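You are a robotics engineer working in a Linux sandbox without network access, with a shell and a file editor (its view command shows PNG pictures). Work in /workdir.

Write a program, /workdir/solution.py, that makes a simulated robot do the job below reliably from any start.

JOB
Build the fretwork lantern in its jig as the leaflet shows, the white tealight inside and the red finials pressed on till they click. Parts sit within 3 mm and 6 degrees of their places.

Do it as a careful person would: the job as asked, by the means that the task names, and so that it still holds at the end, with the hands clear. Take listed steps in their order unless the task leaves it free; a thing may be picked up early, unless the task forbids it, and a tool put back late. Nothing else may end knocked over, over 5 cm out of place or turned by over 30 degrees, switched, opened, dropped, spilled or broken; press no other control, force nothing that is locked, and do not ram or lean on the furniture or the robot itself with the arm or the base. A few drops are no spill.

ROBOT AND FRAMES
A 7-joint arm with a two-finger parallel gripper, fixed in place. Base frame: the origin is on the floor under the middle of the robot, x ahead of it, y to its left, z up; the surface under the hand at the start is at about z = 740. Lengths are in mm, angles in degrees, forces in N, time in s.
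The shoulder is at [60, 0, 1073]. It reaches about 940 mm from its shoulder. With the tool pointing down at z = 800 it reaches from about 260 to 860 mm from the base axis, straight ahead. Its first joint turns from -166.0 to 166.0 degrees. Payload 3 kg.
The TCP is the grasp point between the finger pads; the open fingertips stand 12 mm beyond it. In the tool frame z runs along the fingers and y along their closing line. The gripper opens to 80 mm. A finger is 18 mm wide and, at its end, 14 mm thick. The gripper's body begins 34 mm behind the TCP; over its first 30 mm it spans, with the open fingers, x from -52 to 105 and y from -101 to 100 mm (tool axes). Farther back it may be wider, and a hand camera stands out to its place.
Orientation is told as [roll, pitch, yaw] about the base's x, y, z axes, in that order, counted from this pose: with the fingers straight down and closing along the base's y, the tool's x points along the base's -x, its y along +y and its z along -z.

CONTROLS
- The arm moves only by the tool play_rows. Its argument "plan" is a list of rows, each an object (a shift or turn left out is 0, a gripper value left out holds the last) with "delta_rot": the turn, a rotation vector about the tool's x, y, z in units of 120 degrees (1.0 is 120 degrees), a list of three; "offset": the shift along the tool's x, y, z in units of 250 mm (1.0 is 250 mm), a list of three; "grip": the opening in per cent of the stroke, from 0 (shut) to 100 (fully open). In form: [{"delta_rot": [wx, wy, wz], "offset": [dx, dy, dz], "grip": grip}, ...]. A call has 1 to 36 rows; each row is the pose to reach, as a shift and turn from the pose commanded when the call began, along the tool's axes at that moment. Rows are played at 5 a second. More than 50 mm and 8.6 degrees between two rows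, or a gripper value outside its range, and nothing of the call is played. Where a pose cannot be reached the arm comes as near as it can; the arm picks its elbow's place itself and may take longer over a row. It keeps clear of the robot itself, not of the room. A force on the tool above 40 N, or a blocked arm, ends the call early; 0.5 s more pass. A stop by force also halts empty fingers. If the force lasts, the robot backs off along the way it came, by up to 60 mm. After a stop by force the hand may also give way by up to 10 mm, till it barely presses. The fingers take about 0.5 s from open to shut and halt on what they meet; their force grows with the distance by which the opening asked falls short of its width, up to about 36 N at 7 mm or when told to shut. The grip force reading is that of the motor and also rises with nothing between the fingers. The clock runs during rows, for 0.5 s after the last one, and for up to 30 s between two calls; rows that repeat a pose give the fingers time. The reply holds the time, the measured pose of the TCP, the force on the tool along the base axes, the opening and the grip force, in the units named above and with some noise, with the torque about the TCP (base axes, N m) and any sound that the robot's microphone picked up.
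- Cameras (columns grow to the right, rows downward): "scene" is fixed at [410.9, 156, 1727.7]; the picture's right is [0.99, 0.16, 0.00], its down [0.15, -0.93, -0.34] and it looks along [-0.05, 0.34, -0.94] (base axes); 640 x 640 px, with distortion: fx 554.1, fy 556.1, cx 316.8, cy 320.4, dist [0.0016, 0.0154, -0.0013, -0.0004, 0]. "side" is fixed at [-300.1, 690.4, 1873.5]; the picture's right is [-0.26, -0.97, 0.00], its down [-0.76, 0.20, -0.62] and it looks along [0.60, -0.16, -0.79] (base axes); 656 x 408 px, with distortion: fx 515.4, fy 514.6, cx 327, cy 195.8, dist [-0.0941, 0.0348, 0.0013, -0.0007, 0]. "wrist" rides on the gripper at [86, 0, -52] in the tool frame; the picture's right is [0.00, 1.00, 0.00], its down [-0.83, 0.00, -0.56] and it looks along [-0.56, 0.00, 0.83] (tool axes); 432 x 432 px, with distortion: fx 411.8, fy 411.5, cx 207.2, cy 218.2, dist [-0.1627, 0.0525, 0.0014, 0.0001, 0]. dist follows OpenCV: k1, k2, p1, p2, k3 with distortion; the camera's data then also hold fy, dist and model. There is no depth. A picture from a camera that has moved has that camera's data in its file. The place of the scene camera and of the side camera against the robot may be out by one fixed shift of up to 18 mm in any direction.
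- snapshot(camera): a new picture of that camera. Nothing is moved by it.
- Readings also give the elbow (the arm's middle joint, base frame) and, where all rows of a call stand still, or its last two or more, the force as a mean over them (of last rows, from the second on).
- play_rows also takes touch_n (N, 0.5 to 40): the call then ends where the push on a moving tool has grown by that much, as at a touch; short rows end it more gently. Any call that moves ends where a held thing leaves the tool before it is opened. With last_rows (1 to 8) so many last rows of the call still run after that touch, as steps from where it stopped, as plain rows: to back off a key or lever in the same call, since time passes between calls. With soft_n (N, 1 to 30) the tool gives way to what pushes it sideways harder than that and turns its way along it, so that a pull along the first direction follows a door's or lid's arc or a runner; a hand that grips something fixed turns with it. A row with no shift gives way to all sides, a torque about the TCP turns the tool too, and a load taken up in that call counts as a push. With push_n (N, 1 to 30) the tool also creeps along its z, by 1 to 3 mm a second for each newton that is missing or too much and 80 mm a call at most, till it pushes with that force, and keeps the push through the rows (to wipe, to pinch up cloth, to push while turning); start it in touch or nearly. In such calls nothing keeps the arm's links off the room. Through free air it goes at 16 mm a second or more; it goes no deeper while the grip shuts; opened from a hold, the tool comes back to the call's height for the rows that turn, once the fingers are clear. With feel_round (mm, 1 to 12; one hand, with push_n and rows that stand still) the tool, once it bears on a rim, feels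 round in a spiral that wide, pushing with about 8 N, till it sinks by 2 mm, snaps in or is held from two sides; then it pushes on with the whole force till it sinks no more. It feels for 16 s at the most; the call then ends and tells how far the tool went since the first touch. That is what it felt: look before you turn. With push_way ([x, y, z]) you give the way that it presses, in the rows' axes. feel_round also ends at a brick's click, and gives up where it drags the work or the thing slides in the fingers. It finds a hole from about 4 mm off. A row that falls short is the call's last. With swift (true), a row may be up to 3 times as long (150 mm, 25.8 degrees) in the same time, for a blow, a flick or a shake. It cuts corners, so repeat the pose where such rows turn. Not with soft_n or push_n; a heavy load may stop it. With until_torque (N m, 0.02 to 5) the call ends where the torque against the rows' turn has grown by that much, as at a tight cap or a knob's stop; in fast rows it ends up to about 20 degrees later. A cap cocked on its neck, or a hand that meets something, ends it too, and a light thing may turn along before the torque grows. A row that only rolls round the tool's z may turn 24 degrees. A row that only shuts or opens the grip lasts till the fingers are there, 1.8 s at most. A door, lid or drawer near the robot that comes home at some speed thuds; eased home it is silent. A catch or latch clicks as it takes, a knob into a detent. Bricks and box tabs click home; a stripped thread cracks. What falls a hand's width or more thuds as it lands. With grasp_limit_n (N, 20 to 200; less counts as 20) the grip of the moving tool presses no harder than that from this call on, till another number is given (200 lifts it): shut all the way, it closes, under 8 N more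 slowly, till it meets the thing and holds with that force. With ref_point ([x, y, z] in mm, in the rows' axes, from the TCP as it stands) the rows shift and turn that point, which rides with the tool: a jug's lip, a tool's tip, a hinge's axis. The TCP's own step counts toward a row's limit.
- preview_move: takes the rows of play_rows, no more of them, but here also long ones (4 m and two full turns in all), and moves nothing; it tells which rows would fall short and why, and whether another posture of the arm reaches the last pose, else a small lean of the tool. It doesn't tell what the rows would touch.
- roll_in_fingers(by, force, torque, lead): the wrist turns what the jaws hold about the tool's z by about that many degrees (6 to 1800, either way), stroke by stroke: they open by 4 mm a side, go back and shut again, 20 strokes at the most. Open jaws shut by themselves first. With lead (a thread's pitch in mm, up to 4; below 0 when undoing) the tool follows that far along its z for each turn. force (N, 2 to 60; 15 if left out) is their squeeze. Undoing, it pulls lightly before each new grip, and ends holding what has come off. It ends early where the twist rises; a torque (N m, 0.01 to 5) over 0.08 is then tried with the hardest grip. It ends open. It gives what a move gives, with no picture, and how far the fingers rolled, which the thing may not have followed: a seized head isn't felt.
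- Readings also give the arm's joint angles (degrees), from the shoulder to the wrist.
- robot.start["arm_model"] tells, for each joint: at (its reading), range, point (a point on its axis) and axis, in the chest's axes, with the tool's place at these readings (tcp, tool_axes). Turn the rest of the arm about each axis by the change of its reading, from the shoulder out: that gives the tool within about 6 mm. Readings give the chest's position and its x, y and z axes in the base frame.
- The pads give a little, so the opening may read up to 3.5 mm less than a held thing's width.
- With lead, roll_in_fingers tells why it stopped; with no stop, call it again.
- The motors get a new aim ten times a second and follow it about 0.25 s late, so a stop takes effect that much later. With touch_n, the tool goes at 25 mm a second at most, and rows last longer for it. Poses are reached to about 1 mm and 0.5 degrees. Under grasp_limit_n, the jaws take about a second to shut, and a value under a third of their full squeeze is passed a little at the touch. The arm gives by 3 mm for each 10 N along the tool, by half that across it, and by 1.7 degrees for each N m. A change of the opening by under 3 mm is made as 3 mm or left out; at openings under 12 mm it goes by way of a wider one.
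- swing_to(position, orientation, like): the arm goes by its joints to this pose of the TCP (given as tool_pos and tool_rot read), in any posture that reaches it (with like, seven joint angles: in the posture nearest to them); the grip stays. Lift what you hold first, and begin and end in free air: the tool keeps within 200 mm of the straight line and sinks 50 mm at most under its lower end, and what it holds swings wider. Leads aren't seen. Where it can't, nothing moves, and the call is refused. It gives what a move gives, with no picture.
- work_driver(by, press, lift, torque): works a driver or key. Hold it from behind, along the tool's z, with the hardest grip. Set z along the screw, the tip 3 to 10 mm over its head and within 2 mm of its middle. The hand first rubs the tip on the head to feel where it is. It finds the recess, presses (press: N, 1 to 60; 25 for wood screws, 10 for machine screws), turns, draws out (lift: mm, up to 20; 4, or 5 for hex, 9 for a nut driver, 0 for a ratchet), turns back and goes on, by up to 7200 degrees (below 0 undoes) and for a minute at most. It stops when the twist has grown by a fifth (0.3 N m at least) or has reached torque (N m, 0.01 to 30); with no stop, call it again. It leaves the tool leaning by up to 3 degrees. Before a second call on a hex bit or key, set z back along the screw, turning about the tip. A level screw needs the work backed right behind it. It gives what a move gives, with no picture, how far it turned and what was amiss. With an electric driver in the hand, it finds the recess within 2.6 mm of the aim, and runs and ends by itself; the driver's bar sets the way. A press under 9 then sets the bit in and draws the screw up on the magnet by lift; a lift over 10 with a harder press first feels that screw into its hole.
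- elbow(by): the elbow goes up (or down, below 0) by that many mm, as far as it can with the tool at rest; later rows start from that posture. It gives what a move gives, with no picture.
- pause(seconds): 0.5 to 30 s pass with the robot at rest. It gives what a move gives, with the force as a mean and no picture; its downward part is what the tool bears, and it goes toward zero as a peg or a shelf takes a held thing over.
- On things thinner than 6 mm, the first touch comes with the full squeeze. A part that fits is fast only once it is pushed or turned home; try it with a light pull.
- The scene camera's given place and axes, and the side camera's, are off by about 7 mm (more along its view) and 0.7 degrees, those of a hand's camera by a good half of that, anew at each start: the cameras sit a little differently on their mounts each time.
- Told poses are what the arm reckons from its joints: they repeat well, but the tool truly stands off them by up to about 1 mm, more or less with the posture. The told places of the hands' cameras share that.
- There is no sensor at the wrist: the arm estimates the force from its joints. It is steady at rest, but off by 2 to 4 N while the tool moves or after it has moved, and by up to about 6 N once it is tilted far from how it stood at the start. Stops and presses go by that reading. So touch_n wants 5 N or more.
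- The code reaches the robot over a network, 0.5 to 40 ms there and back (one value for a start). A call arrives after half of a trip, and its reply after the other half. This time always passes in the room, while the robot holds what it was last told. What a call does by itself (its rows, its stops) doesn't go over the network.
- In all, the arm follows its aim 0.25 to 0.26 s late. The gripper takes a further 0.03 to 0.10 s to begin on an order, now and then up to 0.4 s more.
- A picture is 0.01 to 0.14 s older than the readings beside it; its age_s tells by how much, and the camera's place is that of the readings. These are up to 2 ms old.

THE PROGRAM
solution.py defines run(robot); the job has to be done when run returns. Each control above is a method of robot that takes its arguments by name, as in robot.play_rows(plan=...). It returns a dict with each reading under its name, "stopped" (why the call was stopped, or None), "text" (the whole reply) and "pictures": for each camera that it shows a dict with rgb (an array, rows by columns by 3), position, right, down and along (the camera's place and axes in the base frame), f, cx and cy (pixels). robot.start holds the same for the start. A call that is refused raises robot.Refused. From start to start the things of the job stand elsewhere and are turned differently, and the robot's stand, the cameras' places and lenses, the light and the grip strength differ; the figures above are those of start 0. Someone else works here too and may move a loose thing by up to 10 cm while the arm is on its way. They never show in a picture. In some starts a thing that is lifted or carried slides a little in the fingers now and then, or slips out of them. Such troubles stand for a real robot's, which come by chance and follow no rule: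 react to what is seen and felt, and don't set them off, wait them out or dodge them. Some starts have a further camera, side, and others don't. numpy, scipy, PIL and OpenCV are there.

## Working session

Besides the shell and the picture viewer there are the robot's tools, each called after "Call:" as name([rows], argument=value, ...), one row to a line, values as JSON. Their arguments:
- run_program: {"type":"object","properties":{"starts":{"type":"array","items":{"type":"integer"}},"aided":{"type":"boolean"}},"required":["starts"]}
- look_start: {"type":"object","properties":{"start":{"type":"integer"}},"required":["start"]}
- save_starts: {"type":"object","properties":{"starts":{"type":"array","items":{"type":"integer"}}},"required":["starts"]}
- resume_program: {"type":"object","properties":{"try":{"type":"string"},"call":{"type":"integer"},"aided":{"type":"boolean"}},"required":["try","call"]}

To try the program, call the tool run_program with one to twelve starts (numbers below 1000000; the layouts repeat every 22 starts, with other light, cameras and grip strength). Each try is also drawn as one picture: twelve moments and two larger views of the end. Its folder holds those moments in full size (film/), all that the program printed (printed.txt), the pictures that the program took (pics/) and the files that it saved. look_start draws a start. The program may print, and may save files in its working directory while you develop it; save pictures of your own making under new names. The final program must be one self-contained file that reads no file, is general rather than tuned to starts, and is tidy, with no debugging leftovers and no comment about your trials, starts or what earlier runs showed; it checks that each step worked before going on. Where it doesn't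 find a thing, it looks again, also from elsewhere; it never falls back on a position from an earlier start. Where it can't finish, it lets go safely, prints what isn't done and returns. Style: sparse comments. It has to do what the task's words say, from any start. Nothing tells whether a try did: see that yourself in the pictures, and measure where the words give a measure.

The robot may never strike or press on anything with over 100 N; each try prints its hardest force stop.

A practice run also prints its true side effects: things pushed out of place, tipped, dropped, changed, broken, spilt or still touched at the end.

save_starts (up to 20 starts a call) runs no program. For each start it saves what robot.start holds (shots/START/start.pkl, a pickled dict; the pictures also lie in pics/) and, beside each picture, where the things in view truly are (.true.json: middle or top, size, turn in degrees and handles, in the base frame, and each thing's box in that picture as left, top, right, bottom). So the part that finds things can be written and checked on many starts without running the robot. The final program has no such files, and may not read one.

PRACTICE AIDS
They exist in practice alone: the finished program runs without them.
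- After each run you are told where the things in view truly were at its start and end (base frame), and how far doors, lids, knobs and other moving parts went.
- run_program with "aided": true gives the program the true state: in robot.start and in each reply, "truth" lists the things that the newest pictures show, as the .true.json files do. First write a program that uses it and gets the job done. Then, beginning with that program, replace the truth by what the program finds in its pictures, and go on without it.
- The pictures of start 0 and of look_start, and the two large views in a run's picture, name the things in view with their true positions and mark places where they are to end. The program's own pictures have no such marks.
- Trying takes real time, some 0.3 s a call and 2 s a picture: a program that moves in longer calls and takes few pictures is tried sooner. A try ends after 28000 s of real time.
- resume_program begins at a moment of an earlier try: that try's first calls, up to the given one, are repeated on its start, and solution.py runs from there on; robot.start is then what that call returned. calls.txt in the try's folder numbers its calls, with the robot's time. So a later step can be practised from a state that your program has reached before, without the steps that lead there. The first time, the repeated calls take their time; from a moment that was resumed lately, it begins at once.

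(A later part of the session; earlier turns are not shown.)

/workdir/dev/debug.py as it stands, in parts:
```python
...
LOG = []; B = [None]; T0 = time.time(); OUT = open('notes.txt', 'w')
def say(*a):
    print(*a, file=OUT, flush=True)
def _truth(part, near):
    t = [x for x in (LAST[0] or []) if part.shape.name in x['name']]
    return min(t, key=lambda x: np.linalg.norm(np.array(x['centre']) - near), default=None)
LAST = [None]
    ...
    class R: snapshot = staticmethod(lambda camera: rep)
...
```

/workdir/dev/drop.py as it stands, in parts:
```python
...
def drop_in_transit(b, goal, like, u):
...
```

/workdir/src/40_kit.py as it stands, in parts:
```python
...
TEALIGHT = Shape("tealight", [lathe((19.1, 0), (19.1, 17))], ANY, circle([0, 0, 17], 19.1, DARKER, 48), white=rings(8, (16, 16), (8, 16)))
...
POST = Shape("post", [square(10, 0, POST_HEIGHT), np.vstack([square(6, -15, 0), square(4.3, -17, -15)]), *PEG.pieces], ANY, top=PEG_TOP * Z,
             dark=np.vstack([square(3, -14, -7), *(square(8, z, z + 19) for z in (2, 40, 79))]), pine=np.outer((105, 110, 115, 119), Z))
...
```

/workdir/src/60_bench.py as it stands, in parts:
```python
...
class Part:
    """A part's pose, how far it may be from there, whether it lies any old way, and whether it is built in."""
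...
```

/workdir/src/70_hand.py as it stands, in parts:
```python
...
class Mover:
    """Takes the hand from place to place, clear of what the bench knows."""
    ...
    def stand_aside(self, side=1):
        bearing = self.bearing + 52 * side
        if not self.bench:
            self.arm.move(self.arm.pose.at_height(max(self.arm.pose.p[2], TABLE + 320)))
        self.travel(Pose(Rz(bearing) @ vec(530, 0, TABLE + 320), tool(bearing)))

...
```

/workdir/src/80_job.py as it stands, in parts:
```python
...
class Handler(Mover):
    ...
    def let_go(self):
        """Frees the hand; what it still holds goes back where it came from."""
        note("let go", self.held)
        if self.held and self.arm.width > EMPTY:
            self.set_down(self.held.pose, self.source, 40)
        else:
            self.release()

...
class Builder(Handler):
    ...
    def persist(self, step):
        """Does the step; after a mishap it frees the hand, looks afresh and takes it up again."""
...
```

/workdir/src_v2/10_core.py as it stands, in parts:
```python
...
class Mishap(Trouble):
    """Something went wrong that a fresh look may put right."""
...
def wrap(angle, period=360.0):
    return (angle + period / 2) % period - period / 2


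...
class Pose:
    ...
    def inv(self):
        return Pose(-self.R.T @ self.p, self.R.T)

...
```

```bash
cd /workdir && sed -n 290,520p src/80_job.py; cat dev/debug.py dev/drop.py dev/e8.py; cat w/dry.py w/sub.py w/env.py w/show.py w/mont.py
```

```text
        share, pose = locate(self.arm.look(), shape, [part.pose], Pose(part.pose(shape.middle)), 1, (1, 1, 3, 0.01, 0.01, 0.01))
        note("check", part, share, pose, pose.p - part.pose.p)
        return share > 0.35 and np.linalg.norm((pose.p - part.pose.p)[:2]) < 3

    def put_in(self, part, ways, goals, depth):
        """Takes the part to one of the goals, which it enters by the depth. Gives how far short it stopped; None if there is no way."""
        plan = self.pick(part, ways, goals)
        if not plan:
            return None
        goal, q = plan
        self.travel(goal @ self.hold.inv() + (depth + HOVER) * Z, q)
        note("look", part)
        short = self.insert(goal, depth, -depth if part.shape is POST else 0)
        note("look", part)
        self.release()
        part.pose, part.astray = goal, False
        return short

    def build_in(self, part, goals, depth):
        """Puts the part in, presses it home and checks it. False if there is no way to take it."""
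        short = self.put_in(part, grasps, goals, depth)
        if short is None:
            return False
        if part.shape is FINIAL or short > 2.5:
            short = self.press(part, (19, 26, 33) if part.shape is FINIAL else (8, 14))
        part.built = abs(short) <= 2.5 and self.in_place(part)
        if not part.built:
            part.astray = True
            raise Mishap(f"the {part.shape.name} does not sit in its place")
        return True


# ---------------------------------------------------------------- the job

class Builder(Handler):

    def survey(self, side=1, tidy=True):
        self.stand_aside(side)
        view = self.arm.overview()
        self.bench.survey(view, tidy)
        return view

    def begin(self):
        for side in (1, -1):
            self.stand_aside(side)
            view = self.arm.overview()
            self.bench = Bench.seen_in(view)
            if self.bench:
                break
        else:
            raise Mishap("the jig is not to be seen")
        self.bench.stock()
        self.bench.survey(view)
        self.calibrate()
        self.bench.stock()
        self.survey()

    def find(self, shape):
        """The loose parts of that kind. If none is known, it looks again, and then from close by."""
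        bench = self.bench
        for side in (1, -1):
            if not bench.waiting(shape):
                self.survey(side)
        for x, y in ((0, 0), (60, 220), (0, 440), (-220, 330), (-220, 110), (-220, -110), (-220, -330), (0, -440), (60, -220), (240, -330)):
            if not bench.waiting(shape):
                view = self.view_of(bench.site([x, y, 0]), 380)
                if view:
                    bench.search(view)
        if not bench.waiting(shape):
            raise Trouble(f"a {shape.name} is nowhere to be seen")
        return bench.waiting(shape)

    def places(self, offset, yaws):
        return [self.bench.base @ Pose(offset, Rz(yaw)) for yaw in yaws]

    def build_one(self, parts, *place):
        """Builds in the first of the parts that can be taken, making room among the finials where none can."""
        for _ in range(4):
            if any(self.build_in(part, *place) for part in parts):
                return
            near = [finial for finial in self.bench.waiting(FINIAL)
                    if any(np.linalg.norm(finial.middle - part.middle) < 130 for part in parts)]
            if not any(self.lay_aside(finial) for finial in near):
                break
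        raise Mishap(f"no {parts[0].shape.name} can be reached")

    def ways_to_take(self, part):
        return any_grasps(part, self.bench.table) if part.astray else loose_grasps(part) if part.shape is FINIAL else grasps(part)

    def lay_aside(self, part):
        """Moves a part to a free spot where it can be taken the right way. False if there is no way."""
        bench, shape = self.bench, part.shape
        obstacles = bench.obstacles(part) + [LANTERN.placed(bench.base)]
        poses = [bench.site @ Pose([x, y, 0], Rz(yaw)) @ AT_REST[shape]
                 for x in (-140, -175, -210, -245) for y in range(-240, 241, 40) for yaw in range(0, 360, 45)]
        laid = [Part(shape, pose, 0) for pose, gap in zip(poses, clearance(carried(shape.boxes, *as_arrays(poses)), obstacles)) if gap > 28]
        if not laid:
            return False
        cost = self.judge([grasps(option)[0].pose for option in laid], 45, obstacles)[1]
        cost += 0.02 * np.array([np.linalg.norm(option.middle - part.middle) for option in laid])
        plan = self.pick(part, self.ways_to_take, [laid[i].pose for i in np.argsort(cost)[:16] if np.isfinite(cost[i])])
        if plan:
            self.set_down(*plan, 25)
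            part.astray = False
        return bool(plan)

    def put_in_rack(self, part):
        """Stands a post or a panel in a free place of its rack. False if there is no way."""
        bench = self.bench
        places, yaws, depth = (POST_PLACES, (0, 90, 180, 270), TENON) if part.shape is POST else (PANEL_PLACES, (0, 180), SLOT_DEPTH)
        poses = [bench.site @ place @ Pose(R=Rz(yaw)) for place in places for yaw in yaws]
        room = clearance(carried(part.shape.boxes, *as_arrays(poses)), [box for other in bench.parts if other is not part for box in other.boxes()])
        return self.put_in(part, self.ways_to_take, [pose for pose, gap in zip(poses, room) if gap > 5], depth) is not None

    def put_right(self, part):
        """Brings a part that has gone astray into a pose from which it can be built in."""
        if part.shape is POST:
            done = self.put_in_rack(part) or self.lay_aside(part) and self.put_in_rack(part)
        else:
            done = self.put_in_rack(part) if part.shape is PANEL else self.lay_aside(part)
        if not done:
            raise Mishap(f"the {part.shape.name} lies where it cannot be taken")

    def look_for(self, shape, near, overview):
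        """Looks from all sides for a part that the bench does not know. Gives its pose, or None."""
        bench, arm = self.bench, self.arm
        views, pose = [bench.weigh(overview, shape)], None
        near = vec(*near[:2], bench.table + 40)
        for distance, yaws in ((390, (0, 120, 240)), (290, (45, 135, 225, 315))):
            for yaw in yaws:
                view = self.view_of(near, distance, (5, 20, -10), (yaw, yaw - 25, yaw + 25))
                views += [bench.weigh(view, shape)] if view else []
            share, pose = track_down(views, shape, bench.table)
            note("looked for", None, shape.name, share, pose and bench.site.inv()(pose(shape.middle)), pose and (bench.site.R.T @ pose.R)[:, 2])
            if not pose:
                return None
            near = pose(shape.middle)
        # Of the poses that look alike, the one that is nearest to lying at rest.
        alike = [pose @ Pose(R=Rz(yaw)) for yaw in range(0, 360, {POST: 90, ROOF: 90, PANEL: 180}.get(shape, 5))]
        return min(alike, key=lambda pose: pose.R[2, 0]) if share > 0.4 else None

    def recover(self):
        """Frees the hand, finds what has got away, and puts it right."""
        self.let_go()
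        bench, near, part = self.bench, self.arm.pose.p, self.busy
        if not bench:
            return
        self.arm.move(self.arm.pose.at_height(max(near[2], bench.table + 200)))
        overview = self.survey(tidy=False)
        if part in bench.parts and not part.built:
            bench.parts.remove(part)
        for shape in bench.missing():
            pose = self.look_for(shape, near, overview)
            if pose:
                found = Part(shape, pose, 1.0, astray=True)
                bench.parts.append(part if part and part.same_as(found) else found)
        for stray in [part for part in bench.parts if part.astray]:
            self.put_right(stray)

    def free_finials(self):
        """Takes away the finials that the finished lantern would shut in."""
        bench = self.bench
        for part in bench.waiting(FINIAL):
            later = bench.fixtures() + bench.others + [LANTERN.placed(bench.base)]
            if not any(cost < 25 for cost, *_ in self.rank(loose_grasps(part), later)):
                note("shut in", part, bench.site.inv()(part.middle))
                self.lay_aside(part)

    def read_grooves(self, post):
        """Turns the post's pose so that its grooves face +x and +y."""
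        view = self.view_of(post.pose([0, 0, POST_HEIGHT]), 160, [34])
        post.pose = locate(view, PEG, [post.pose], post.pose + POST_HEIGHT * Z, 4, (5, 5, 0.01, 0.01, 0.01, 0.01))[1]
        spots = [[(Rz(yaw) @ vec(x, y, POST_HEIGHT)) for x in (7, 8.5) for y in ys] for ys in ((-2, 0, 2), (6, 7, 8)) for yaw in (0, 90, 180, 270)]
        rgb = np.log(view.sample(view.project(post.pose(spots))) + 4)
        odd = np.abs((rgb[:4] - np.median(rgb[4:], axis=(0, 1))) @ np.array([[3, -3, 0], [0.3, 0.3, 0]]).T).sum(2).mean(1)
        note("grooves", post, odd)
        post.pose = post.pose @ Pose(R=Rz(90 * (odd + np.roll(odd, -1)).argmax()))

    def set_tealight(self):
        self.build_one(self.find(TEALIGHT), self.places([0, 0, RECESS], range(0, 360, 30)), BASE_TOP - RECESS)

    def set_posts(self):
        for post in self.bench.waiting(POST):
            self.read_grooves(post)
        for k in (1, 0, 2, 3)[self.bench.count(POST):]:
            i, j = CORNERS[k]
            self.free_finials()
            self.build_one(self.find(POST)[::-1], self.places([i * SPAN, j * SPAN, BASE_TOP], [90 * k]), TENON)

    def set_panels(self):
        for yaw in (-90, 0, 180, 90)[self.bench.count(PANEL):]:
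            self.build_one(self.find(PANEL)[::-1], self.places(Rz(yaw) @ vec(SPAN, 0, BASE_TOP), [yaw + 90, yaw - 90]), POST_HEIGHT)

    def set_roof(self):
        self.survey()
        self.build_one(self.find(ROOF), self.places([0, 0, BASE_TOP + POST_HEIGHT], (0, 90, 180, 270)), PEG_TOP - POST_HEIGHT)

    def set_finials(self):
        self.survey()
        for i, j in CORNERS[self.bench.count(FINIAL):]:
            self.build_one(self.find(FINIAL), self.places([i * SPAN, j * SPAN, BASE_TOP + POST_HEIGHT + ROOF_THICK], range(0, 360, 15)), 12)

    def persist(self, step):
        """Does the step; after a mishap it frees the hand, looks afresh and takes it up again."""
        for attempt in range(8):
            try:
                if attempt:
                    self.recover()
                return step()
            except Mishap as mishap:
                note("MISHAP", None, str(mishap))
                note("look", self.held)
                last = mishap
        raise Trouble(last)


def run(robot):
    builder = Builder(robot)
    steps = [("finding the jig", builder.begin), ("the tealight", builder.set_tealight), ("the posts", builder.set_posts),
             ("the panels", builder.set_panels), ("the roof", builder.set_roof), ("the finials", builder.set_finials)]
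    try:
        while steps:
            builder.persist(steps[0][1])
            steps.pop(0)
    except (Trouble, robot.Refused) as trouble:
        print(f"Stopped: {trouble}. Not done: {', '.join(name for name, _ in steps)}.")
    for finish in (builder.let_go, builder.stand_aside):
        with contextlib.suppress(Trouble, robot.Refused):
            finish()


# ---- dev only
import pickle, time, traceback
np.set_printoptions(suppress=True, precision=2, linewidth=220)
LOG = []; B = [None]; T0 = time.time(); OUT = open('notes.txt', 'w')
def say(*a):
    print(*a, file=OUT, flush=True)
def _truth(part, near):
    t = [x for x in (LAST[0] or []) if part.shape.name in x['name']]
    return min(t, key=lambda x: np.linalg.norm(np.array(x['centre']) - near), default=None)
LAST = [None]
def rel(a, b):
    d = a.inv() @ b
    return np.r_[d.p, turn_of(d.R)]
def note(what, part=None, *a):
    b = B[0]; arm = b.arm
    if what == 'look':
        arm.look(); t = _truth(part, arm.pose.p) if part else None
        if t: say(f"{arm.reply['clock']:6.1f} #{len(LOG)-1} look {part.shape.name} w {arm.width}", arm.pose.inv()(t['centre']).round(1), t['tilt'])
        return
    s = f"{arm.reply['clock']:6.1f} #{len(LOG)-1} {what} {part.shape.name if part else ''}"
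    if LOG: LOG[-1].setdefault('notes', []).append((what, part.shape.name if part else None, [(x.p, x.R) if isinstance(x, Pose) else x for x in a if not isinstance(x, Grasp)], (part.pose.p, part.pose.R) if part else None))
    if what == 'spot':
        t = _truth(part, a[1](part.shape.middle))
        say(s, f'{a[0]:.2f}', 'moved', a[1].p - part.pose.p, np.round(part.pose.gap(a[1])[1], 1), 'site', b.bench.site.inv()(a[1].p), ('true', np.array(t['centre']) - a[1](part.shape.middle)) if t else '')
    elif what == 'hold':
        if a[0]: say(s, 'SLID', a[0])
    elif what == 'check':
        say(s, f'{a[0]:.2f}', a[2])
    elif what == 'grip':
        say(s, a[0], 'F', arm.reply['grasp_force'], arm.force, 'err', rel(a[1].pose, arm.pose), 'rot', np.round(arm.reply['tool_rot']), 'q', arm.q.round())
    else:
        say(s, *a, 'z', round(arm.pose.p[2], 1), 'F', arm.force, 'STOP' if arm.stopped else '')
_look, _over, _read = Arm.look, Arm.overview, Arm.read
def look(self):
    rep = self.robot.snapshot(camera='wrist'); LAST[0] = rep.get('truth')
    class R: snapshot = staticmethod(lambda camera: rep)
    robot, self.robot = self.robot, R
    try: v = _look(self)
    finally: self.robot = robot
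    b = B[0]
    LOG.append(dict(pic=rep['pictures']['wrist'], truth=rep.get('truth'), cam=(v.pose.p, v.pose.R), hand=(v.hand.p, v.hand.R), told=(v.told.p, v.told.R), joints=v.joints, width=self.width, hidden=v.hidden.copy(),
                    held=b.held.shape.name if b.held else None, hold=(b.hold.p, b.hold.R) if b.held else None, clock=self.reply['clock']))
    return v
def overview(self, camera='scene'):
    rep = self.robot.snapshot(camera=camera); LAST[0] = rep.get('truth')
    LOG.append(dict(pic=rep['pictures'][camera], truth=rep.get('truth'), scene=True, clock=self.reply['clock']))
    return View(rep['pictures'][camera])
KEYS = {'heard', 'mean force', "joints allow a turn about the tool's z of", 'stopped', 'text', 'clock', 'tool_pos', 'tool_rot', 'contact_force', 'wrist_torque', 'width', 'grasp_force', 'joint angles', 'elbow', 'chest position', 'chest axes', 'pictures', 'arm_model', 'truth'}
def read(self, reply):
    _read(self, reply)
    extra = {k: v for k, v in reply.items() if k not in KEYS and not k.startswith('stopped in')}
    if extra or reply.get('heard') or (self.stopped and 'as much as was asked' not in str(self.stopped)): say(f"{reply['clock']:6.1f}    >>", str(self.stopped)[:90], extra, reply.get('heard'), 'z', round(self.pose.p[2], 1), 'F', self.force, 'w', self.width)
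Arm.look, Arm.overview, Arm.read = look, overview, read
_init, _cal = Mover.__init__, Mover.calibrate
def init(self, robot):
    B[0] = self; _init(self, robot)
def calibrate(self):
    _cal(self); say('mount', rel(MOUNT, self.arm.mount), 'je', self.arm.joint_error, 'site', self.bench.site.p, round(self.bench.site.yaw, 2), 'base', rel(self.bench.site, self.bench.base))
Mover.__init__, Mover.calibrate = init, calibrate
_run = run
def run(robot):
    try: _run(robot)
    except Exception: say(traceback.format_exc()); print(traceback.format_exc()[-600:])
    b = B[0]
    print('clock', b.arm.reply['clock'], 'real', round(time.time() - T0))
    pickle.dump(dict(log=LOG, site=(b.bench.site.p, b.bench.site.R) if b.bench else None, base=(b.bench.base.p, b.bench.base.R) if b.bench else None), open('log.pkl', 'wb'))
RNG = [None]
def drop_in_transit(b, goal, like, u):
    arm = b.arm; (first, last), postures = b.route(goal, like)
    P = [arm.pose.toward(first, t) for t in np.linspace(0, 1, 7)[1:]]
    q = np.linspace(postures[1], postures[-2], max(14, int(np.abs(postures[1] - postures[-2]).max() / 7)))
    P += [Pose(p, R) for p, R in zip(*arm.chain.forward(q)[:2])][1:] + [last.toward(goal, t) for t in np.linspace(0, 1, 4)[1:]] + [goal] * 2
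    k = int(u * (len(P) - 2)); P = P[:k + 2]; w = arm.width
    while len(P) > 30:
        arm.play(P[:20]); P = P[20:]; k -= 20
    back = arm.aim.inv()
    rows = [{"offset": (d.p / 250).tolist(), "delta_rot": (turn_of(d.R) / 120).tolist()} for d in (back @ p for p in P)]
    for r in rows[k:]: r['grip'] = (w + 8) / 0.8
    arm.read(arm.robot.play_rows(plan=rows)); arm.aim = arm.pose
    say('DROP', b.held.shape.name, round(u, 2), 'at', b.bench.site.inv()(arm.pose.p))
    arm.grip(0)
def _run(robot):
    b = Builder(robot); b.begin(); arm = b.arm; bench = b.bench; rng = np.random.default_rng(int(abs(robot.start['tool_pos'][0] * 10)))
    b.set_tealight()
    kind = POST if int(abs(robot.start['tool_pos'][1] * 10)) % 5 < 2 else PANEL
    if kind is PANEL: b.set_posts()
    for n in range(4):
        if kind is POST:
            k = (1, 0, 2, 3)[n]; i, j = CORNERS[k]; goals, depth = b.places([i * SPAN, j * SPAN, BASE_TOP], [90 * rng.integers(4)]), 17
        else:
            yaw = (-90, 0, 180, 90)[n]; goals, depth = b.places(Rz(yaw) @ vec(SPAN, 0, BASE_TOP), [yaw + 90, yaw - 90]), 100
        part = bench.waiting(kind)[-1]
        try: goal, q = b.pick(part, grasps, goals)
        except Mishap as e: say('MISHAP', e); b.release(); bench.parts.remove(part); continue
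        drop_in_transit(b, goal @ b.hold.inv() + (depth + HOVER) * Z, q, (n + rng.uniform()) / 4)
        b.held = None; bench.parts.remove(part); arm.move(arm.pose + 30 * Z); b.stand_aside(); arm.overview(); LOG[-1]['fell'] = kind.name
        for t in LAST[0]:
            if kind.name in t['name']: say('   ', bench.site.inv()(t['centre']).round(), t['tilt'], round(wrap(t['yaw'] - bench.site.yaw)))
from env import *
from sites import site_of
from lay import truth
import time
EV=[]
class Rb:
    class Refused(Exception): pass
class FakeArm(Arm):
    def __init__(s,st):
        s.chain=Chain(st); s.q=np.array(st['joint angles']); p,R=s.chain.forward(s.q)[:2]; s.pose=s.aim=Pose(p[0],R[0]); s.width=80; s.stopped=None; s.reply={'heard':'snap'}; s.expect=None
    def move(s,*path,grip=None,**o):
        for g in path:
            q,sp=s.chain.inverse([g],s.q)
            if np.linalg.norm(s.chain.forward(q)[0][0]-g.p)>1.5: EV.append('UNREACH')
            s.q=q[0]; s.pose=s.aim=g
        if grip is not None: s.width=grip
        return True
    def settle(s,*a): pass
    def swing(s,like): s.q=like; p,R=s.chain.forward(like)[:2]; s.pose=s.aim=Pose(p[0],R[0]); return True
    def grip(s,o,limit=0): s.width=max(o,s.expect) if o==0 and s.expect else o; return s.width
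    def look(s): return None
class Dry(Builder):
    def survey(s,side=1): s.stand_aside(side)
    def spot(s,part,view): part.slack=0.5
    def check_hold(s): pass
    def in_place(s,part): return True
    def read_grooves(s,p): p.pose=p.pose@Pose(R=Rz(90*np.random.randint(4)))
    def choose(s,part,*a):
        r=Builder.choose(s,part,*a)
        if r: s.arm.expect=r[0].width; s.last=r[0]
        return r
    def lower(s,goal,depth,tip): s.arm.move(goal); return 0
    def lay_aside(s,part):
        xy=s.bench.site.inv()(part.middle); r=Builder.lay_aside(s,part)
        n=sum(p.built for p in s.bench.parts)
        EV.append(f"[{n}:({xy[0]:.0f},{xy[1]:.0f})"+(f" c{s.last.cost:.0f}]" if r else " NO]")); return r
    def press(s,part,f): s.arm.expect=None; Builder.press(s,part,f); return 0
    def build_in(s,part,*a):
        r=Builder.build_in(s,part,*a)
        if not r and part.shape is not FINIAL: EV.append('NOWAY '+part.shape.name)
        return r
_C={}
def layout(s):
    f=f'/workdir/w/cache/lay{s}.pkl'
    if os.path.exists(f): return pickle.load(open(f,'rb'))
    st=pickle.load(open(f'/workdir/shots/{s}/start.pkl','rb')); T=site_of(s)
    run=sorted(glob.glob(f'/workdir/runs/*_start{s}/log.pkl')); b=None
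    for r in run[::-1]:
        try: D=pickle.load(open(r,'rb'))
        except Exception: continue
        if not isinstance(D,dict): continue
        sc=[l for l in D['log'] if l.get('scene')]
        if sc and sc[0]['clock']<30:
            v=View(sc[0]['pic']); b=Bench.seen_in(v); break
    if b is None: v=View(st['pictures']['scene']); b=Bench.seen_in(v)
    b.site=b.base=T; b.stock(); b.survey(v)
    out=dict(leaflet=(b.leaflet.p,b.leaflet.R),parts=[(p.shape.name,p.pose.p,p.pose.R) for p in b.parts[8:]],others=[(o.pose.p,o.pose.R,o.half) for o in b.others])
    os.makedirs('/workdir/w/cache',exist_ok=True); pickle.dump(out,open(f,'wb')); return out
SH={s.name:s for s in (TEALIGHT,POST,PANEL,ROOF,FINIAL)}
def make(s,cls=Dry):
    st=pickle.load(open(f'/workdir/shots/{s}/start.pkl','rb')); L=layout(s); T=site_of(s)
    b=Bench(T,Pose(),Pose(*L['leaflet'])); b.stock()
    b.parts+=[Part(SH[n],Pose(p,R),3.0) for n,p,R in L['parts']]
    b.others=[Box(-h,h,Pose(p,R)) for p,R,h in L['others']]
    r=Rb(); r.start=st; m=cls(r); m.arm=FakeArm(st); m.bench=b; return m
def go(m):
    EV.clear()
    try:
        for f in (m.set_tealight,m.set_posts,m.set_panels,m.set_roof,m.set_finials): f()
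    except Trouble as e: EV.append('TROUBLE '+str(e))
if __name__=='__main__':
  for s in eval(sys.argv[1]):
    m=make(s); t0=time.time(); n=len(m.bench.parts); go(m)
    print(s,n,len(m.bench.others),sum(p.built for p in m.bench.parts),' '.join(EV),round(time.time()-t0),flush=True)
def sub(f,a,b):
    f='/workdir/src/'+f if '/' not in f else f
    s=open(f).read(); assert s.count(a)==1,(f,s.count(a),a); open(f,'w').write(s.replace(a,b))
def between(f,a,b,new):
    f='/workdir/src/'+f if '/' not in f else f
    s=open(f).read(); i=s.index(a); j=s.index(b,i) if b else len(s); open(f,'w').write(s[:i]+new+s[j:])
import glob,pickle,sys,os
import numpy as np
np.set_printoptions(suppress=True,precision=2,linewidth=180)
for _f in sorted(glob.glob('/workdir/src/*.py')): exec(compile(open(_f).read(),_f,'exec'))
from mont import mont
def ortho(v,o,ex,ey,w,h,res,grid=0):
    A,B=np.meshgrid(np.arange(-w,w+1e-6,res),np.arange(-h,h+1e-6,res))
    uv=v.project(np.array(o,float)+A[...,None]*ex+B[...,None]*ey).astype(np.float32)
    im=cv2.remap(v.rgb,uv[...,0],uv[...,1],cv2.INTER_CUBIC)
    if grid:
        g=(np.abs((A+grid/2)%grid-grid/2)<res/2+1e-6)&(np.abs((B+grid/2)%grid-grid/2)<res*2.5)|(np.abs((B+grid/2)%grid-grid/2)<res/2+1e-6)&(np.abs((A+grid/2)%grid-grid/2)<res*2.5)
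        im[g]=(0,255,255)
    return im
def note(*a): pass
from env import *
SH={s.name:s for s in (TEALIGHT,POST,PANEL,ROOF,FINIAL)}
def load(run):
    D=pickle.load(open(sorted(glob.glob(f'/workdir/runs/{run}*/log.pkl'))[0],'rb')); V=[]
    for l in D['log']:
        v=View(l['pic']); v.l=l
        if 'cam' in l: v.pose=Pose(*l['cam']); v.hand=Pose(*l['hand']); v.hidden=l['hidden']; v.width=l['width']
        V.append(v)
    return D,V
def dots(im,v,pts,col,k):
    for u in v.project(pts): cv2.circle(im,tuple(np.rint((u+.5)*k-.5).astype(int).tolist()),1,col,-1)
def draw(v,size):
    k=size/v.rgb.shape[0]; im=cv2.resize(v.rgb,(size,size),interpolation=cv2.INTER_CUBIC)
    for what,name,a,pp in v.l.get('notes',[]):
        if what in('spot','hold','check') and len(a)>1:
            P=Pose(*a[1]); P=v.hand@P if what=='hold' else P
            dots(im,v,P(SH[name].edges(v,P).at[::2]),(0,255,255),k)
    return im
if __name__=='__main__':
    D,V=load(sys.argv[1]); idx=list(eval(sys.argv[2])); size=int(sys.argv[4])
    mont([draw(V[i],size) for i in idx],int(sys.argv[3]),'/workdir/w/a.png',None,idx)
import sys,pickle,cv2,numpy as np
def mont(ims,cols,out,size=None,labels=None):
    r=[]
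    for i,im in enumerate(ims):
        im=np.ascontiguousarray(im)
        if size: im=cv2.resize(im,(size,size),interpolation=cv2.INTER_CUBIC)
        if labels: cv2.putText(im,str(labels[i]),(4,18),0,.6,(255,255,0),2)
        r.append(im)
    while len(r)%cols: r.append(np.zeros_like(r[0]))
    cv2.imwrite(out,np.vstack([np.hstack(r[i:i+cols]) for i in range(0,len(r),cols)])[:,:,::-1])
if __name__=='__main__':
    L=pickle.load(open(sys.argv[1],'rb')); idx=eval(sys.argv[2])
    mont([L[i]['pic']['rgb'] for i in idx],int(sys.argv[3]),'w/a.png',int(sys.argv[4]),[f"{i} {L[i]['tag']}" for i in idx])
```

```bash
cd /workdir && cat > dev/e9.py <<'EOF'
_travel = Mover.travel
PLAN = {}
def travel(self, goal, like=None, detour=True):
    if self.held and PLAN.get(self.held.shape) and not self.held.astray and not getattr(self, 'recovering', False) and like is not None:
        u = PLAN[self.held.shape].pop(0)
        if u is not None:
            drop_in_transit(self, goal, like, u)
            raise Mishap('dropped (dev)')
    return _travel(self, goal, like, detour)
Mover.travel = travel
_recover = Builder.recover
def recover(self):
    self.recovering = True
    try: _recover(self)
    finally: self.recovering = False
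Builder.recover = recover
_look_for = Builder.look_for
def look_for(self, shape, near, overview):
    n0 = len(LOG)
    for t in LAST[0] or []:
        if shape.name in t['name']: say('   true', t['name'], self.bench.site.inv()(t['centre']).round(), t['tilt'], round(wrap(t['yaw'] - self.bench.site.yaw)))
    b = self.bench
    LOG[-1].setdefault('hunts', []).append(dict(shape=shape.name, near=near, first=n0, eye=(b.eye.p, b.eye.R), leaflet=(b.leaflet.p, b.leaflet.R), others=[(o.pose.p, o.pose.R, o.half) for o in b.others],
        parts=[(p.shape.name, p.pose.p, p.pose.R, p.slack, p.built) for p in b.parts]))
    h = LOG[-1]['hunts'][-1]
    pose = _look_for(self, shape, near, overview)
    h['last'] = len(LOG)
    if pose:
        t = _truth(Part(shape, pose, 0), pose(shape.middle))
        if t: say('   FOUND err', np.array(t['centre']) - pose(shape.middle), 'tilt', t['tilt'], round(np.degrees(np.arccos(pose.R[2, 2])), 1))
    return pose
Builder.look_for = look_for
def _run(robot):
    b = Builder(robot); rng = np.random.default_rng(int(abs(robot.start['tool_pos'][0] * 10) + abs(robot.start['tool_pos'][1] * 1000)))
    U = lambda: rng.uniform(0.02, 0.98)
    PLAN.update(DROPS(rng, U))
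    say({k.name: v for k, v in PLAN.items()})
    for step in (b.begin, b.set_tealight, b.set_posts, b.set_panels, b.set_roof, b.set_finials)[:UPTO]:
        try: b.persist(step)
        except Trouble as e:
            say('TROUBLE', step.__name__, e); print('TROUBLE', step.__name__, e)
            break
    b.let_go(); b.stand_aside()
EOF
cat > dev/p1.py <<'EOF'
UPTO = 3
DROPS = lambda rng, U: {TEALIGHT: [U()], POST: [U(), None, U(), None, U()]}
EOF
./mk dev/drop.py dev/e9.py dev/p1.py
```

```text
1609 solution.py
```

Call:
run_program(starts=[0,1,2,3,5,12,13,14,15,16], aided=true)

```text
start 0: the program ran to its end; ended at 812 s after 555 calls; force stops 0; side effects: none; picture: runs/018_start0/film.png
truly, at the start (base frame, mm): white tealight middle [694.0, 299.0, 748.0], turned 72.0 degrees; lantern roof middle [386.0, 349.0, 755.0], turned -155.0 degrees; grooved post middle [298.0, 595.0, 815.0], turned -45.0 degrees; fretwork panel middle [213.0, 680.0, 794.0], turned -45.0 degrees; grooved post middle [337.0, 634.0, 815.0], turned 45.0 degrees; fretwork panel middle [252.0, 719.0, 794.0], turned -45.0 degrees; grooved post middle [377.0, 674.0, 815.0], turned 45.0 degrees; fretwork panel middle [292.0, 759.0, 794.0], turned -45.0 degrees; grooved post middle [416.0, 713.0, 815.0], turned -45.0 degrees; fretwork panel middle [332.0, 798.0, 794.0], turned -45.0 degrees; red finial middle [506.0, 663.0, 750.0], turned -91.0 degrees; red finial middle [727.0, 419.0, 750.0], turned -39.0 degrees; red finial middle [694.0, 491.0, 750.0], turned 142.0 degrees; red finial middle [746.0, 456.0, 750.0], turned 116.0 degrees
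truly, at the end (base frame, mm): white tealight middle [477.0, 534.0, 763.0], turned 113.0 degrees; lantern roof middle [386.0, 349.0, 755.0], turned -155.0 degrees; grooved post middle [410.0, 534.0, 814.0], turned -45.0 degrees; fretwork panel middle [213.0, 680.0, 794.0], turned -45.0 degrees; grooved post middle [477.0, 602.0, 814.0], turned -135.0 degrees; fretwork panel middle [252.0, 719.0, 794.0], turned -45.0 degrees; grooved post middle [478.0, 466.0, 814.0], turned 45.0 degrees; fretwork panel middle [292.0, 759.0, 794.0], turned -45.0 degrees; grooved post middle [545.0, 534.0, 814.0], turned 135.0 degrees; fretwork panel middle [332.0, 798.0, 794.0], turned -45.0 degrees; red finial middle [511.0, 295.0, 750.0], turned -95.0 degrees; red finial middle [727.0, 419.0, 750.0], turned -39.0 degrees; red finial middle [694.0, 491.0, 750.0], turned 142.0 degrees; red finial middle [746.0, 456.0, 750.0], turned 116.0 degrees
clock 812.2 real 620

start 1: the program ran to its end; ended at 174 s after 127 calls; force stops 0; side effects: none; picture: runs/018_start1/film.png
truly, at the start (base frame, mm): white tealight middle [808.0, -306.0, 748.0], turned 159.0 degrees; lantern roof middle [690.0, -169.0, 755.0], turned -110.0 degrees; grooved post middle [581.0, 210.0, 815.0], turned -90.0 degrees; fretwork panel middle [581.0, 330.0, 794.0], turned -90.0 degrees; grooved post middle [637.0, 210.0, 815.0], turned 0.0 degrees; fretwork panel middle [637.0, 330.0, 794.0], turned -90.0 degrees; grooved post middle [693.0, 210.0, 815.0], turned 0.0 degrees; fretwork panel middle [693.0, 330.0, 794.0], turned -90.0 degrees; grooved post middle [749.0, 210.0, 815.0], turned -90.0 degrees; fretwork panel middle [749.0, 330.0, 794.0], turned -90.0 degrees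; red finial middle [524.0, 137.0, 750.0], turned -105.0 degrees; red finial middle [475.0, 81.0, 750.0], turned 159.0 degrees; red finial middle [442.0, -27.0, 750.0], turned 1.0 degrees; red finial middle [527.0, -159.0, 750.0], turned 42.0 degrees; lantern base middle [665.0, 40.0, 751.0], turned -90.0 degrees
truly, at the end (base frame, mm): white tealight middle [808.0, -306.0, 749.0], turned 166.0 degrees; lantern roof middle [690.0, -169.0, 755.0], turned -110.0 degrees; grooved post middle [581.0, 210.0, 815.0], turned -90.0 degrees; fretwork panel middle [581.0, 330.0, 794.0], turned -90.0 degrees; grooved post middle [637.0, 210.0, 815.0], turned 0.0 degrees; fretwork panel middle [637.0, 330.0, 794.0], turned -90.0 degrees; grooved post middle [693.0, 210.0, 815.0], turned 0.0 degrees; fretwork panel middle [693.0, 330.0, 794.0], turned -90.0 degrees; grooved post middle [749.0, 210.0, 815.0], turned -90.0 degrees; fretwork panel middle [749.0, 330.0, 794.0], turned -90.0 degrees; red finial middle [524.0, 137.0, 750.0], turned -105.0 degrees; red finial middle [475.0, 81.0, 750.0], turned 159.0 degrees; red finial middle [442.0, -27.0, 750.0], turned 1.0 degrees; red finial middle [527.0, -159.0, 750.0], turned 42.0 degrees
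TROUBLE set_tealight the tealight lies where it cannot be taken
clock 174.5 real 184

start 2: the program ran to its end; ended at 193 s after 131 calls; force stops 0; side effects: none; picture: runs/018_start2/film.png
truly, at the start (base frame, mm): white tealight middle [711.0, -270.0, 748.0], turned 115.0 degrees; lantern roof middle [517.0, -303.0, 755.0], turned 109.0 degrees; grooved post middle [581.0, 60.0, 815.0], turned -90.0 degrees; fretwork panel middle [581.0, 180.0, 794.0], turned -90.0 degrees; grooved post middle [637.0, 60.0, 815.0], turned 0.0 degrees; fretwork panel middle [637.0, 180.0, 794.0], turned -90.0 degrees; grooved post middle [693.0, 60.0, 815.0], turned 0.0 degrees; fretwork panel middle [693.0, 180.0, 794.0], turned -90.0 degrees; grooved post middle [749.0, 60.0, 815.0], turned -90.0 degrees; fretwork panel middle [749.0, 180.0, 794.0], turned -90.0 degrees; red finial middle [558.0, -35.0, 750.0], turned -146.0 degrees; red finial middle [760.0, -366.0, 750.0], turned 37.0 degrees; red finial middle [569.0, -442.0, 750.0], turned 141.0 degrees; red finial middle [744.0, -429.0, 750.0], turned -165.0 degrees
truly, at the end (base frame, mm): white tealight middle [665.0, -110.0, 763.0], turned 112.0 degrees; lantern roof middle [517.0, -303.0, 755.0], turned 109.0 degrees; grooved post middle [581.0, 60.0, 815.0], turned -90.0 degrees; fretwork panel middle [581.0, 180.0, 794.0], turned -90.0 degrees; grooved post middle [637.0, 60.0, 815.0], turned 0.0 degrees; fretwork panel middle [637.0, 180.0, 794.0], turned -90.0 degrees; grooved post middle [693.0, 60.0, 815.0], turned 0.0 degrees; fretwork panel middle [693.0, 180.0, 794.0], turned -90.0 degrees; grooved post middle [749.0, 60.0, 815.0], turned -90.0 degrees; fretwork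 panel middle [749.0, 180.0, 794.0], turned -90.0 degrees; red finial middle [558.0, -35.0, 750.0], turned -146.0 degrees; red finial middle [760.0, -366.0, 750.0], turned 37.0 degrees; red finial middle [569.0, -442.0, 750.0], turned 141.0 degrees; red finial middle [744.0, -429.0, 750.0], turned -165.0 degrees
TROUBLE set_tealight a tealight is nowhere to be seen
clock 193.5 real 181

start 3: the program ran to its end; ended at 343 s after 233 calls; force stops 0; side effects: none; picture: runs/018_start3/film.png
truly, at the start (base frame, mm): white tealight middle [867.0, -153.0, 748.0], turned -66.0 degrees; lantern roof middle [678.0, -155.0, 755.0], turned -176.0 degrees; grooved post middle [581.0, 260.0, 815.0], turned -90.0 degrees; fretwork panel middle [581.0, 380.0, 794.0], turned -90.0 degrees; grooved post middle [637.0, 260.0, 815.0], turned 0.0 degrees; fretwork panel middle [637.0, 380.0, 794.0], turned -90.0 degrees; grooved post middle [693.0, 260.0, 815.0], turned 0.0 degrees; fretwork panel middle [693.0, 380.0, 794.0], turned -90.0 degrees; grooved post middle [749.0, 260.0, 815.0], turned -90.0 degrees; fretwork panel middle [749.0, 380.0, 794.0], turned -90.0 degrees; red finial middle [787.0, -227.0, 750.0], turned 71.0 degrees; red finial middle [522.0, 11.0, 750.0], turned -43.0 degrees; red finial middle [837.0, -256.0, 750.0], turned -172.0 degrees; red finial middle [645.0, -11.0, 750.0], turned -148.0 degrees; lantern base middle [665.0, 90.0, 751.0], turned -90.0 degrees
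truly, at the end (base frame, mm): white tealight middle [665.0, 90.0, 763.0], turned -65.0 degrees; lantern roof middle [678.0, -155.0, 755.0], turned -176.0 degrees; grooved post middle [581.0, 260.0, 815.0], turned -90.0 degrees; fretwork panel middle [581.0, 380.0, 794.0], turned -90.0 degrees; grooved post middle [637.0, 260.0, 815.0], turned 0.0 degrees; fretwork panel middle [637.0, 380.0, 794.0], turned -90.0 degrees; grooved post middle [693.0, 260.0, 815.0], turned 0.0 degrees; fretwork panel middle [693.0, 380.0, 794.0], turned -90.0 degrees; grooved post middle [671.0, 197.0, 750.0], turned 104.0 degrees; fretwork panel middle [749.0, 380.0, 794.0], turned -90.0 degrees; red finial middle [787.0, -227.0, 750.0], turned 71.0 degrees; red finial middle [522.0, 11.0, 750.0], turned -43.0 degrees; red finial middle [837.0, -256.0, 750.0], turned -172.0 degrees; red finial middle [525.0, -70.0, 750.0], turned -41.0 degrees
TROUBLE set_posts the post lies where it cannot be taken
clock 342.7 real 331

start 5: the program ran to its end; ended at 202 s after 141 calls; force stops 0; side effects: none; picture: runs/018_start5/film.png
truly, at the start (base frame, mm): white tealight middle [699.0, -334.0, 748.0], turned -98.0 degrees; lantern roof middle [512.0, 23.0, 755.0], turned 29.0 degrees; grooved post middle [631.0, 160.0, 815.0], turned -90.0 degrees; fretwork panel middle [631.0, 280.0, 794.0], turned -90.0 degrees; grooved post middle [687.0, 160.0, 815.0], turned 0.0 degrees; fretwork panel middle [687.0, 280.0, 794.0], turned -90.0 degrees; grooved post middle [743.0, 160.0, 815.0], turned 0.0 degrees; fretwork panel middle [743.0, 280.0, 794.0], turned -90.0 degrees; grooved post middle [799.0, 160.0, 815.0], turned -90.0 degrees; fretwork panel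 middle [799.0, 280.0, 794.0], turned -90.0 degrees; red finial middle [804.0, -240.0, 750.0], turned 24.0 degrees; red finial middle [822.0, 102.0, 750.0], turned 177.0 degrees; red finial middle [690.0, -111.0, 750.0], turned -10.0 degrees; red finial middle [889.0, -279.0, 750.0], turned -57.0 degrees
truly, at the end (base frame, mm): white tealight middle [705.0, -72.0, 770.0], turned -69.0 degrees; lantern roof middle [512.0, 23.0, 755.0], turned 29.0 degrees; grooved post middle [631.0, 160.0, 815.0], turned -90.0 degrees; fretwork panel middle [631.0, 280.0, 794.0], turned -90.0 degrees; grooved post middle [687.0, 160.0, 815.0], turned 0.0 degrees; fretwork panel middle [687.0, 280.0, 794.0], turned -90.0 degrees; grooved post middle [743.0, 160.0, 815.0], turned 0.0 degrees; fretwork panel middle [743.0, 280.0, 794.0], turned -90.0 degrees; grooved post middle [799.0, 160.0, 815.0], turned -90.0 degrees; fretwork panel middle [799.0, 280.0, 794.0], turned -90.0 degrees; red finial middle [804.0, -240.0, 750.0], turned 24.0 degrees; red finial middle [822.0, 102.0, 750.0], turned 177.0 degrees; red finial middle [690.0, -111.0, 750.0], turned -10.0 degrees; red finial middle [889.0, -279.0, 750.0], turned -57.0 degrees
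TROUBLE set_tealight a tealight is nowhere to be seen
clock 201.5 real 193

start 12: the program ran to its end; ended at 196 s after 130 calls; force stops 0; side effects: none; picture: runs/018_start12/film.png
truly, at the start (base frame, mm): white tealight middle [636.0, -343.0, 748.0], turned 43.0 degrees; lantern roof middle [489.0, -129.0, 755.0], turned 29.0 degrees; grooved post middle [581.0, 160.0, 815.0], turned -90.0 degrees; fretwork panel middle [581.0, 280.0, 794.0], turned -90.0 degrees; grooved post middle [637.0, 160.0, 815.0], turned 0.0 degrees; fretwork panel middle [637.0, 280.0, 794.0], turned -90.0 degrees; grooved post middle [693.0, 160.0, 815.0], turned 0.0 degrees; fretwork panel middle [693.0, 280.0, 794.0], turned -90.0 degrees; grooved post middle [749.0, 160.0, 815.0], turned -90.0 degrees; fretwork panel middle [749.0, 280.0, 794.0], turned -90.0 degrees; red finial middle [542.0, 31.0, 750.0], turned -147.0 degrees; red finial middle [753.0, -123.0, 750.0], turned 35.0 degrees; red finial middle [761.0, -239.0, 750.0], turned 140.0 degrees; red finial middle [897.0, -275.0, 750.0], turned -90.0 degrees
truly, at the end (base frame, mm): white tealight middle [670.0, -34.0, 770.0], turned 61.0 degrees; lantern roof middle [489.0, -129.0, 755.0], turned 29.0 degrees; grooved post middle [581.0, 160.0, 815.0], turned -90.0 degrees; fretwork panel middle [581.0, 280.0, 794.0], turned -90.0 degrees; grooved post middle [637.0, 160.0, 815.0], turned 0.0 degrees; fretwork panel middle [637.0, 280.0, 794.0], turned -90.0 degrees; grooved post middle [693.0, 160.0, 815.0], turned 0.0 degrees; fretwork panel middle [693.0, 280.0, 794.0], turned -90.0 degrees; grooved post middle [749.0, 160.0, 815.0], turned -90.0 degrees; fretwork panel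 middle [749.0, 280.0, 794.0], turned -90.0 degrees; red finial middle [542.0, 31.0, 750.0], turned -147.0 degrees; red finial middle [753.0, -123.0, 750.0], turned 35.0 degrees; red finial middle [761.0, -239.0, 750.0], turned 140.0 degrees; red finial middle [897.0, -275.0, 750.0], turned -90.0 degrees
TROUBLE set_tealight a tealight is nowhere to be seen
clock 195.8 real 171

start 13: the program ran to its end; ended at 854 s after 568 calls; force stops 0; side effects: none; picture: runs/018_start13/film.png
truly, at the start (base frame, mm): white tealight middle [752.0, -154.0, 748.0], turned 0.0 degrees; lantern roof middle [598.0, -181.0, 755.0], turned 126.0 degrees; grooved post middle [581.0, 210.0, 815.0], turned -90.0 degrees; fretwork panel middle [581.0, 330.0, 794.0], turned -90.0 degrees; grooved post middle [637.0, 210.0, 815.0], turned 0.0 degrees; fretwork panel middle [637.0, 330.0, 794.0], turned -90.0 degrees; grooved post middle [693.0, 210.0, 815.0], turned 0.0 degrees; fretwork panel middle [693.0, 330.0, 794.0], turned -90.0 degrees; grooved post middle [749.0, 210.0, 815.0], turned -90.0 degrees; fretwork panel middle [749.0, 330.0, 794.0], turned -90.0 degrees; red finial middle [564.0, -52.0, 750.0], turned 136.0 degrees; red finial middle [724.0, -229.0, 750.0], turned 15.0 degrees; red finial middle [885.0, -172.0, 750.0], turned 146.0 degrees; red finial middle [786.0, -231.0, 750.0], turned -173.0 degrees
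truly, at the end (base frame, mm): white tealight middle [665.0, 40.0, 763.0], turned 17.0 degrees; lantern roof middle [598.0, -181.0, 755.0], turned 126.0 degrees; grooved post middle [617.0, 89.0, 814.0], turned -90.0 degrees; fretwork panel middle [581.0, 330.0, 794.0], turned -90.0 degrees; grooved post middle [713.0, 88.0, 814.0], turned -180.0 degrees; fretwork panel middle [637.0, 330.0, 794.0], turned -90.0 degrees; grooved post middle [617.0, -8.0, 814.0], turned 0.0 degrees; fretwork panel middle [693.0, 330.0, 794.0], turned -90.0 degrees; grooved post middle [713.0, -8.0, 814.0], turned 90.0 degrees; fretwork panel middle [749.0, 330.0, 794.0], turned -90.0 degrees; red finial middle [564.0, -52.0, 750.0], turned 136.0 degrees; red finial middle [724.0, -229.0, 750.0], turned 15.0 degrees; red finial middle [454.0, -76.0, 750.0], turned 138.0 degrees; red finial middle [786.0, -231.0, 750.0], turned -173.0 degrees
clock 853.7 real 653

start 14: the program ran to its end; ended at 401 s after 273 calls; force stops 0; side effects: none; picture: runs/018_start14/film.png
truly, at the start (base frame, mm): white tealight middle [654.0, -201.0, 748.0], turned 60.0 degrees; lantern roof middle [510.0, -214.0, 755.0], turned 60.0 degrees; grooved post middle [581.0, 160.0, 815.0], turned -90.0 degrees; fretwork panel middle [581.0, 280.0, 794.0], turned -90.0 degrees; grooved post middle [637.0, 160.0, 815.0], turned 0.0 degrees; fretwork panel middle [637.0, 280.0, 794.0], turned -90.0 degrees; grooved post middle [693.0, 160.0, 815.0], turned 0.0 degrees; fretwork panel middle [693.0, 280.0, 794.0], turned -90.0 degrees; grooved post middle [749.0, 160.0, 815.0], turned -90.0 degrees; fretwork panel middle [749.0, 280.0, 794.0], turned -90.0 degrees; red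 finial middle [810.0, -414.0, 750.0], turned 155.0 degrees; red finial middle [890.0, -135.0, 750.0], turned -96.0 degrees; red finial middle [533.0, 64.0, 750.0], turned -172.0 degrees; red finial middle [820.0, -298.0, 750.0], turned 112.0 degrees; lantern base middle [665.0, -10.0, 751.0], turned -90.0 degrees
truly, at the end (base frame, mm): white tealight middle [665.0, -10.0, 763.0], turned -123.0 degrees; lantern roof middle [510.0, -214.0, 755.0], turned 60.0 degrees; grooved post middle [581.0, 160.0, 815.0], turned -90.0 degrees; fretwork panel middle [581.0, 280.0, 794.0], turned -90.0 degrees; grooved post middle [637.0, 160.0, 815.0], turned 0.0 degrees; fretwork panel middle [637.0, 280.0, 794.0], turned -90.0 degrees; grooved post middle [693.0, 160.0, 815.0], turned 0.0 degrees; fretwork panel middle [693.0, 280.0, 794.0], turned -90.0 degrees; grooved post middle [796.0, -4.0, 783.0], turned 117.0 degrees; fretwork panel middle [749.0, 280.0, 794.0], turned -90.0 degrees; red finial middle [419.0, 152.0, 750.0], turned 8.0 degrees; red finial middle [458.0, -10.0, 750.0], turned -1.0 degrees; red finial middle [533.0, 64.0, 750.0], turned -172.0 degrees; red finial middle [820.0, -298.0, 750.0], turned 112.0 degrees
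TROUBLE set_posts the post lies where it cannot be taken
clock 401.1 real 348

start 15: the program ran to its end; ended at 629 s after 428 calls; force stops 0; side effects: none; picture: runs/018_start15/film.png
truly, at the start (base frame, mm): white tealight middle [682.0, -179.0, 748.0], turned 43.0 degrees; lantern roof middle [483.0, -147.0, 755.0], turned 171.0 degrees; grooved post middle [581.0, 160.0, 815.0], turned -90.0 degrees; fretwork panel middle [581.0, 280.0, 794.0], turned -90.0 degrees; grooved post middle [637.0, 160.0, 815.0], turned 0.0 degrees; fretwork panel middle [637.0, 280.0, 794.0], turned -90.0 degrees; grooved post middle [693.0, 160.0, 815.0], turned 0.0 degrees; fretwork panel middle [693.0, 280.0, 794.0], turned -90.0 degrees; grooved post middle [749.0, 160.0, 815.0], turned -90.0 degrees; fretwork panel middle [749.0, 280.0, 794.0], turned -90.0 degrees; red finial middle [810.0, 221.0, 750.0], turned -119.0 degrees; red finial middle [803.0, -188.0, 750.0], turned 99.0 degrees; red finial middle [649.0, -317.0, 750.0], turned 28.0 degrees; red finial middle [577.0, -251.0, 750.0], turned -111.0 degrees; lantern base middle [665.0, -10.0, 751.0], turned -90.0 degrees
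truly, at the end (base frame, mm): white tealight middle [665.0, -10.0, 763.0], turned 49.0 degrees; lantern roof middle [483.0, -147.0, 755.0], turned 171.0 degrees; grooved post middle [617.0, 38.0, 814.0], turned -90.0 degrees; fretwork panel middle [581.0, 280.0, 794.0], turned -90.0 degrees; grooved post middle [713.0, 38.0, 814.0], turned 180.0 degrees; fretwork panel middle [637.0, 280.0, 794.0], turned -90.0 degrees; grooved post middle [617.0, -58.0, 814.0], turned 0.0 degrees; fretwork panel middle [693.0, 280.0, 794.0], turned -90.0 degrees; grooved post middle [713.0, -58.0, 814.0], turned 90.0 degrees; fretwork panel middle [749.0, 280.0, 794.0], turned -90.0 degrees; red finial middle [810.0, 221.0, 750.0], turned -119.0 degrees; red finial middle [803.0, -188.0, 750.0], turned 99.0 degrees; red finial middle [649.0, -317.0, 750.0], turned 28.0 degrees; red finial middle [577.0, -251.0, 750.0], turned -111.0 degrees
clock 628.7 real 501

start 16: the program ran to its end; ended at 649 s after 476 calls; force stops 0; side effects: none; picture: runs/018_start16/film.png
truly, at the start (base frame, mm): white tealight middle [536.0, 8.0, 748.0], turned 157.0 degrees; lantern roof middle [573.0, -121.0, 755.0], turned 22.0 degrees; grooved post middle [581.0, 260.0, 815.0], turned -90.0 degrees; fretwork panel middle [581.0, 380.0, 794.0], turned -90.0 degrees; grooved post middle [637.0, 260.0, 815.0], turned 0.0 degrees; fretwork panel middle [637.0, 380.0, 794.0], turned -90.0 degrees; grooved post middle [693.0, 260.0, 815.0], turned 0.0 degrees; fretwork panel middle [693.0, 380.0, 794.0], turned -90.0 degrees; grooved post middle [749.0, 260.0, 815.0], turned -90.0 degrees; fretwork panel middle [749.0, 380.0, 794.0], turned -90.0 degrees; red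 finial middle [778.0, -240.0, 750.0], turned 73.0 degrees; red finial middle [802.0, 80.0, 750.0], turned 168.0 degrees; red finial middle [692.0, -38.0, 750.0], turned 135.0 degrees; red finial middle [739.0, -37.0, 750.0], turned 123.0 degrees
truly, at the end (base frame, mm): white tealight middle [665.0, 90.0, 763.0], turned 170.0 degrees; lantern roof middle [573.0, -121.0, 755.0], turned 22.0 degrees; grooved post middle [617.0, 138.0, 814.0], turned -90.0 degrees; fretwork panel middle [581.0, 380.0, 794.0], turned -90.0 degrees; grooved post middle [713.0, 138.0, 814.0], turned 180.0 degrees; fretwork panel middle [637.0, 380.0, 794.0], turned -90.0 degrees; grooved post middle [617.0, 42.0, 814.0], turned 0.0 degrees; fretwork panel middle [693.0, 380.0, 794.0], turned -90.0 degrees; grooved post middle [712.0, 42.0, 814.0], turned 90.0 degrees; fretwork panel middle [749.0, 380.0, 794.0], turned -90.0 degrees; red finial middle [778.0, -240.0, 750.0], turned 73.0 degrees; red finial middle [521.0, 51.0, 749.0], turned -177.0 degrees; red finial middle [692.0, -38.0, 750.0], turned 135.0 degrees; red finial middle [739.0, -37.0, 750.0], turned 123.0 degrees
clock 649.1 real 505
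```

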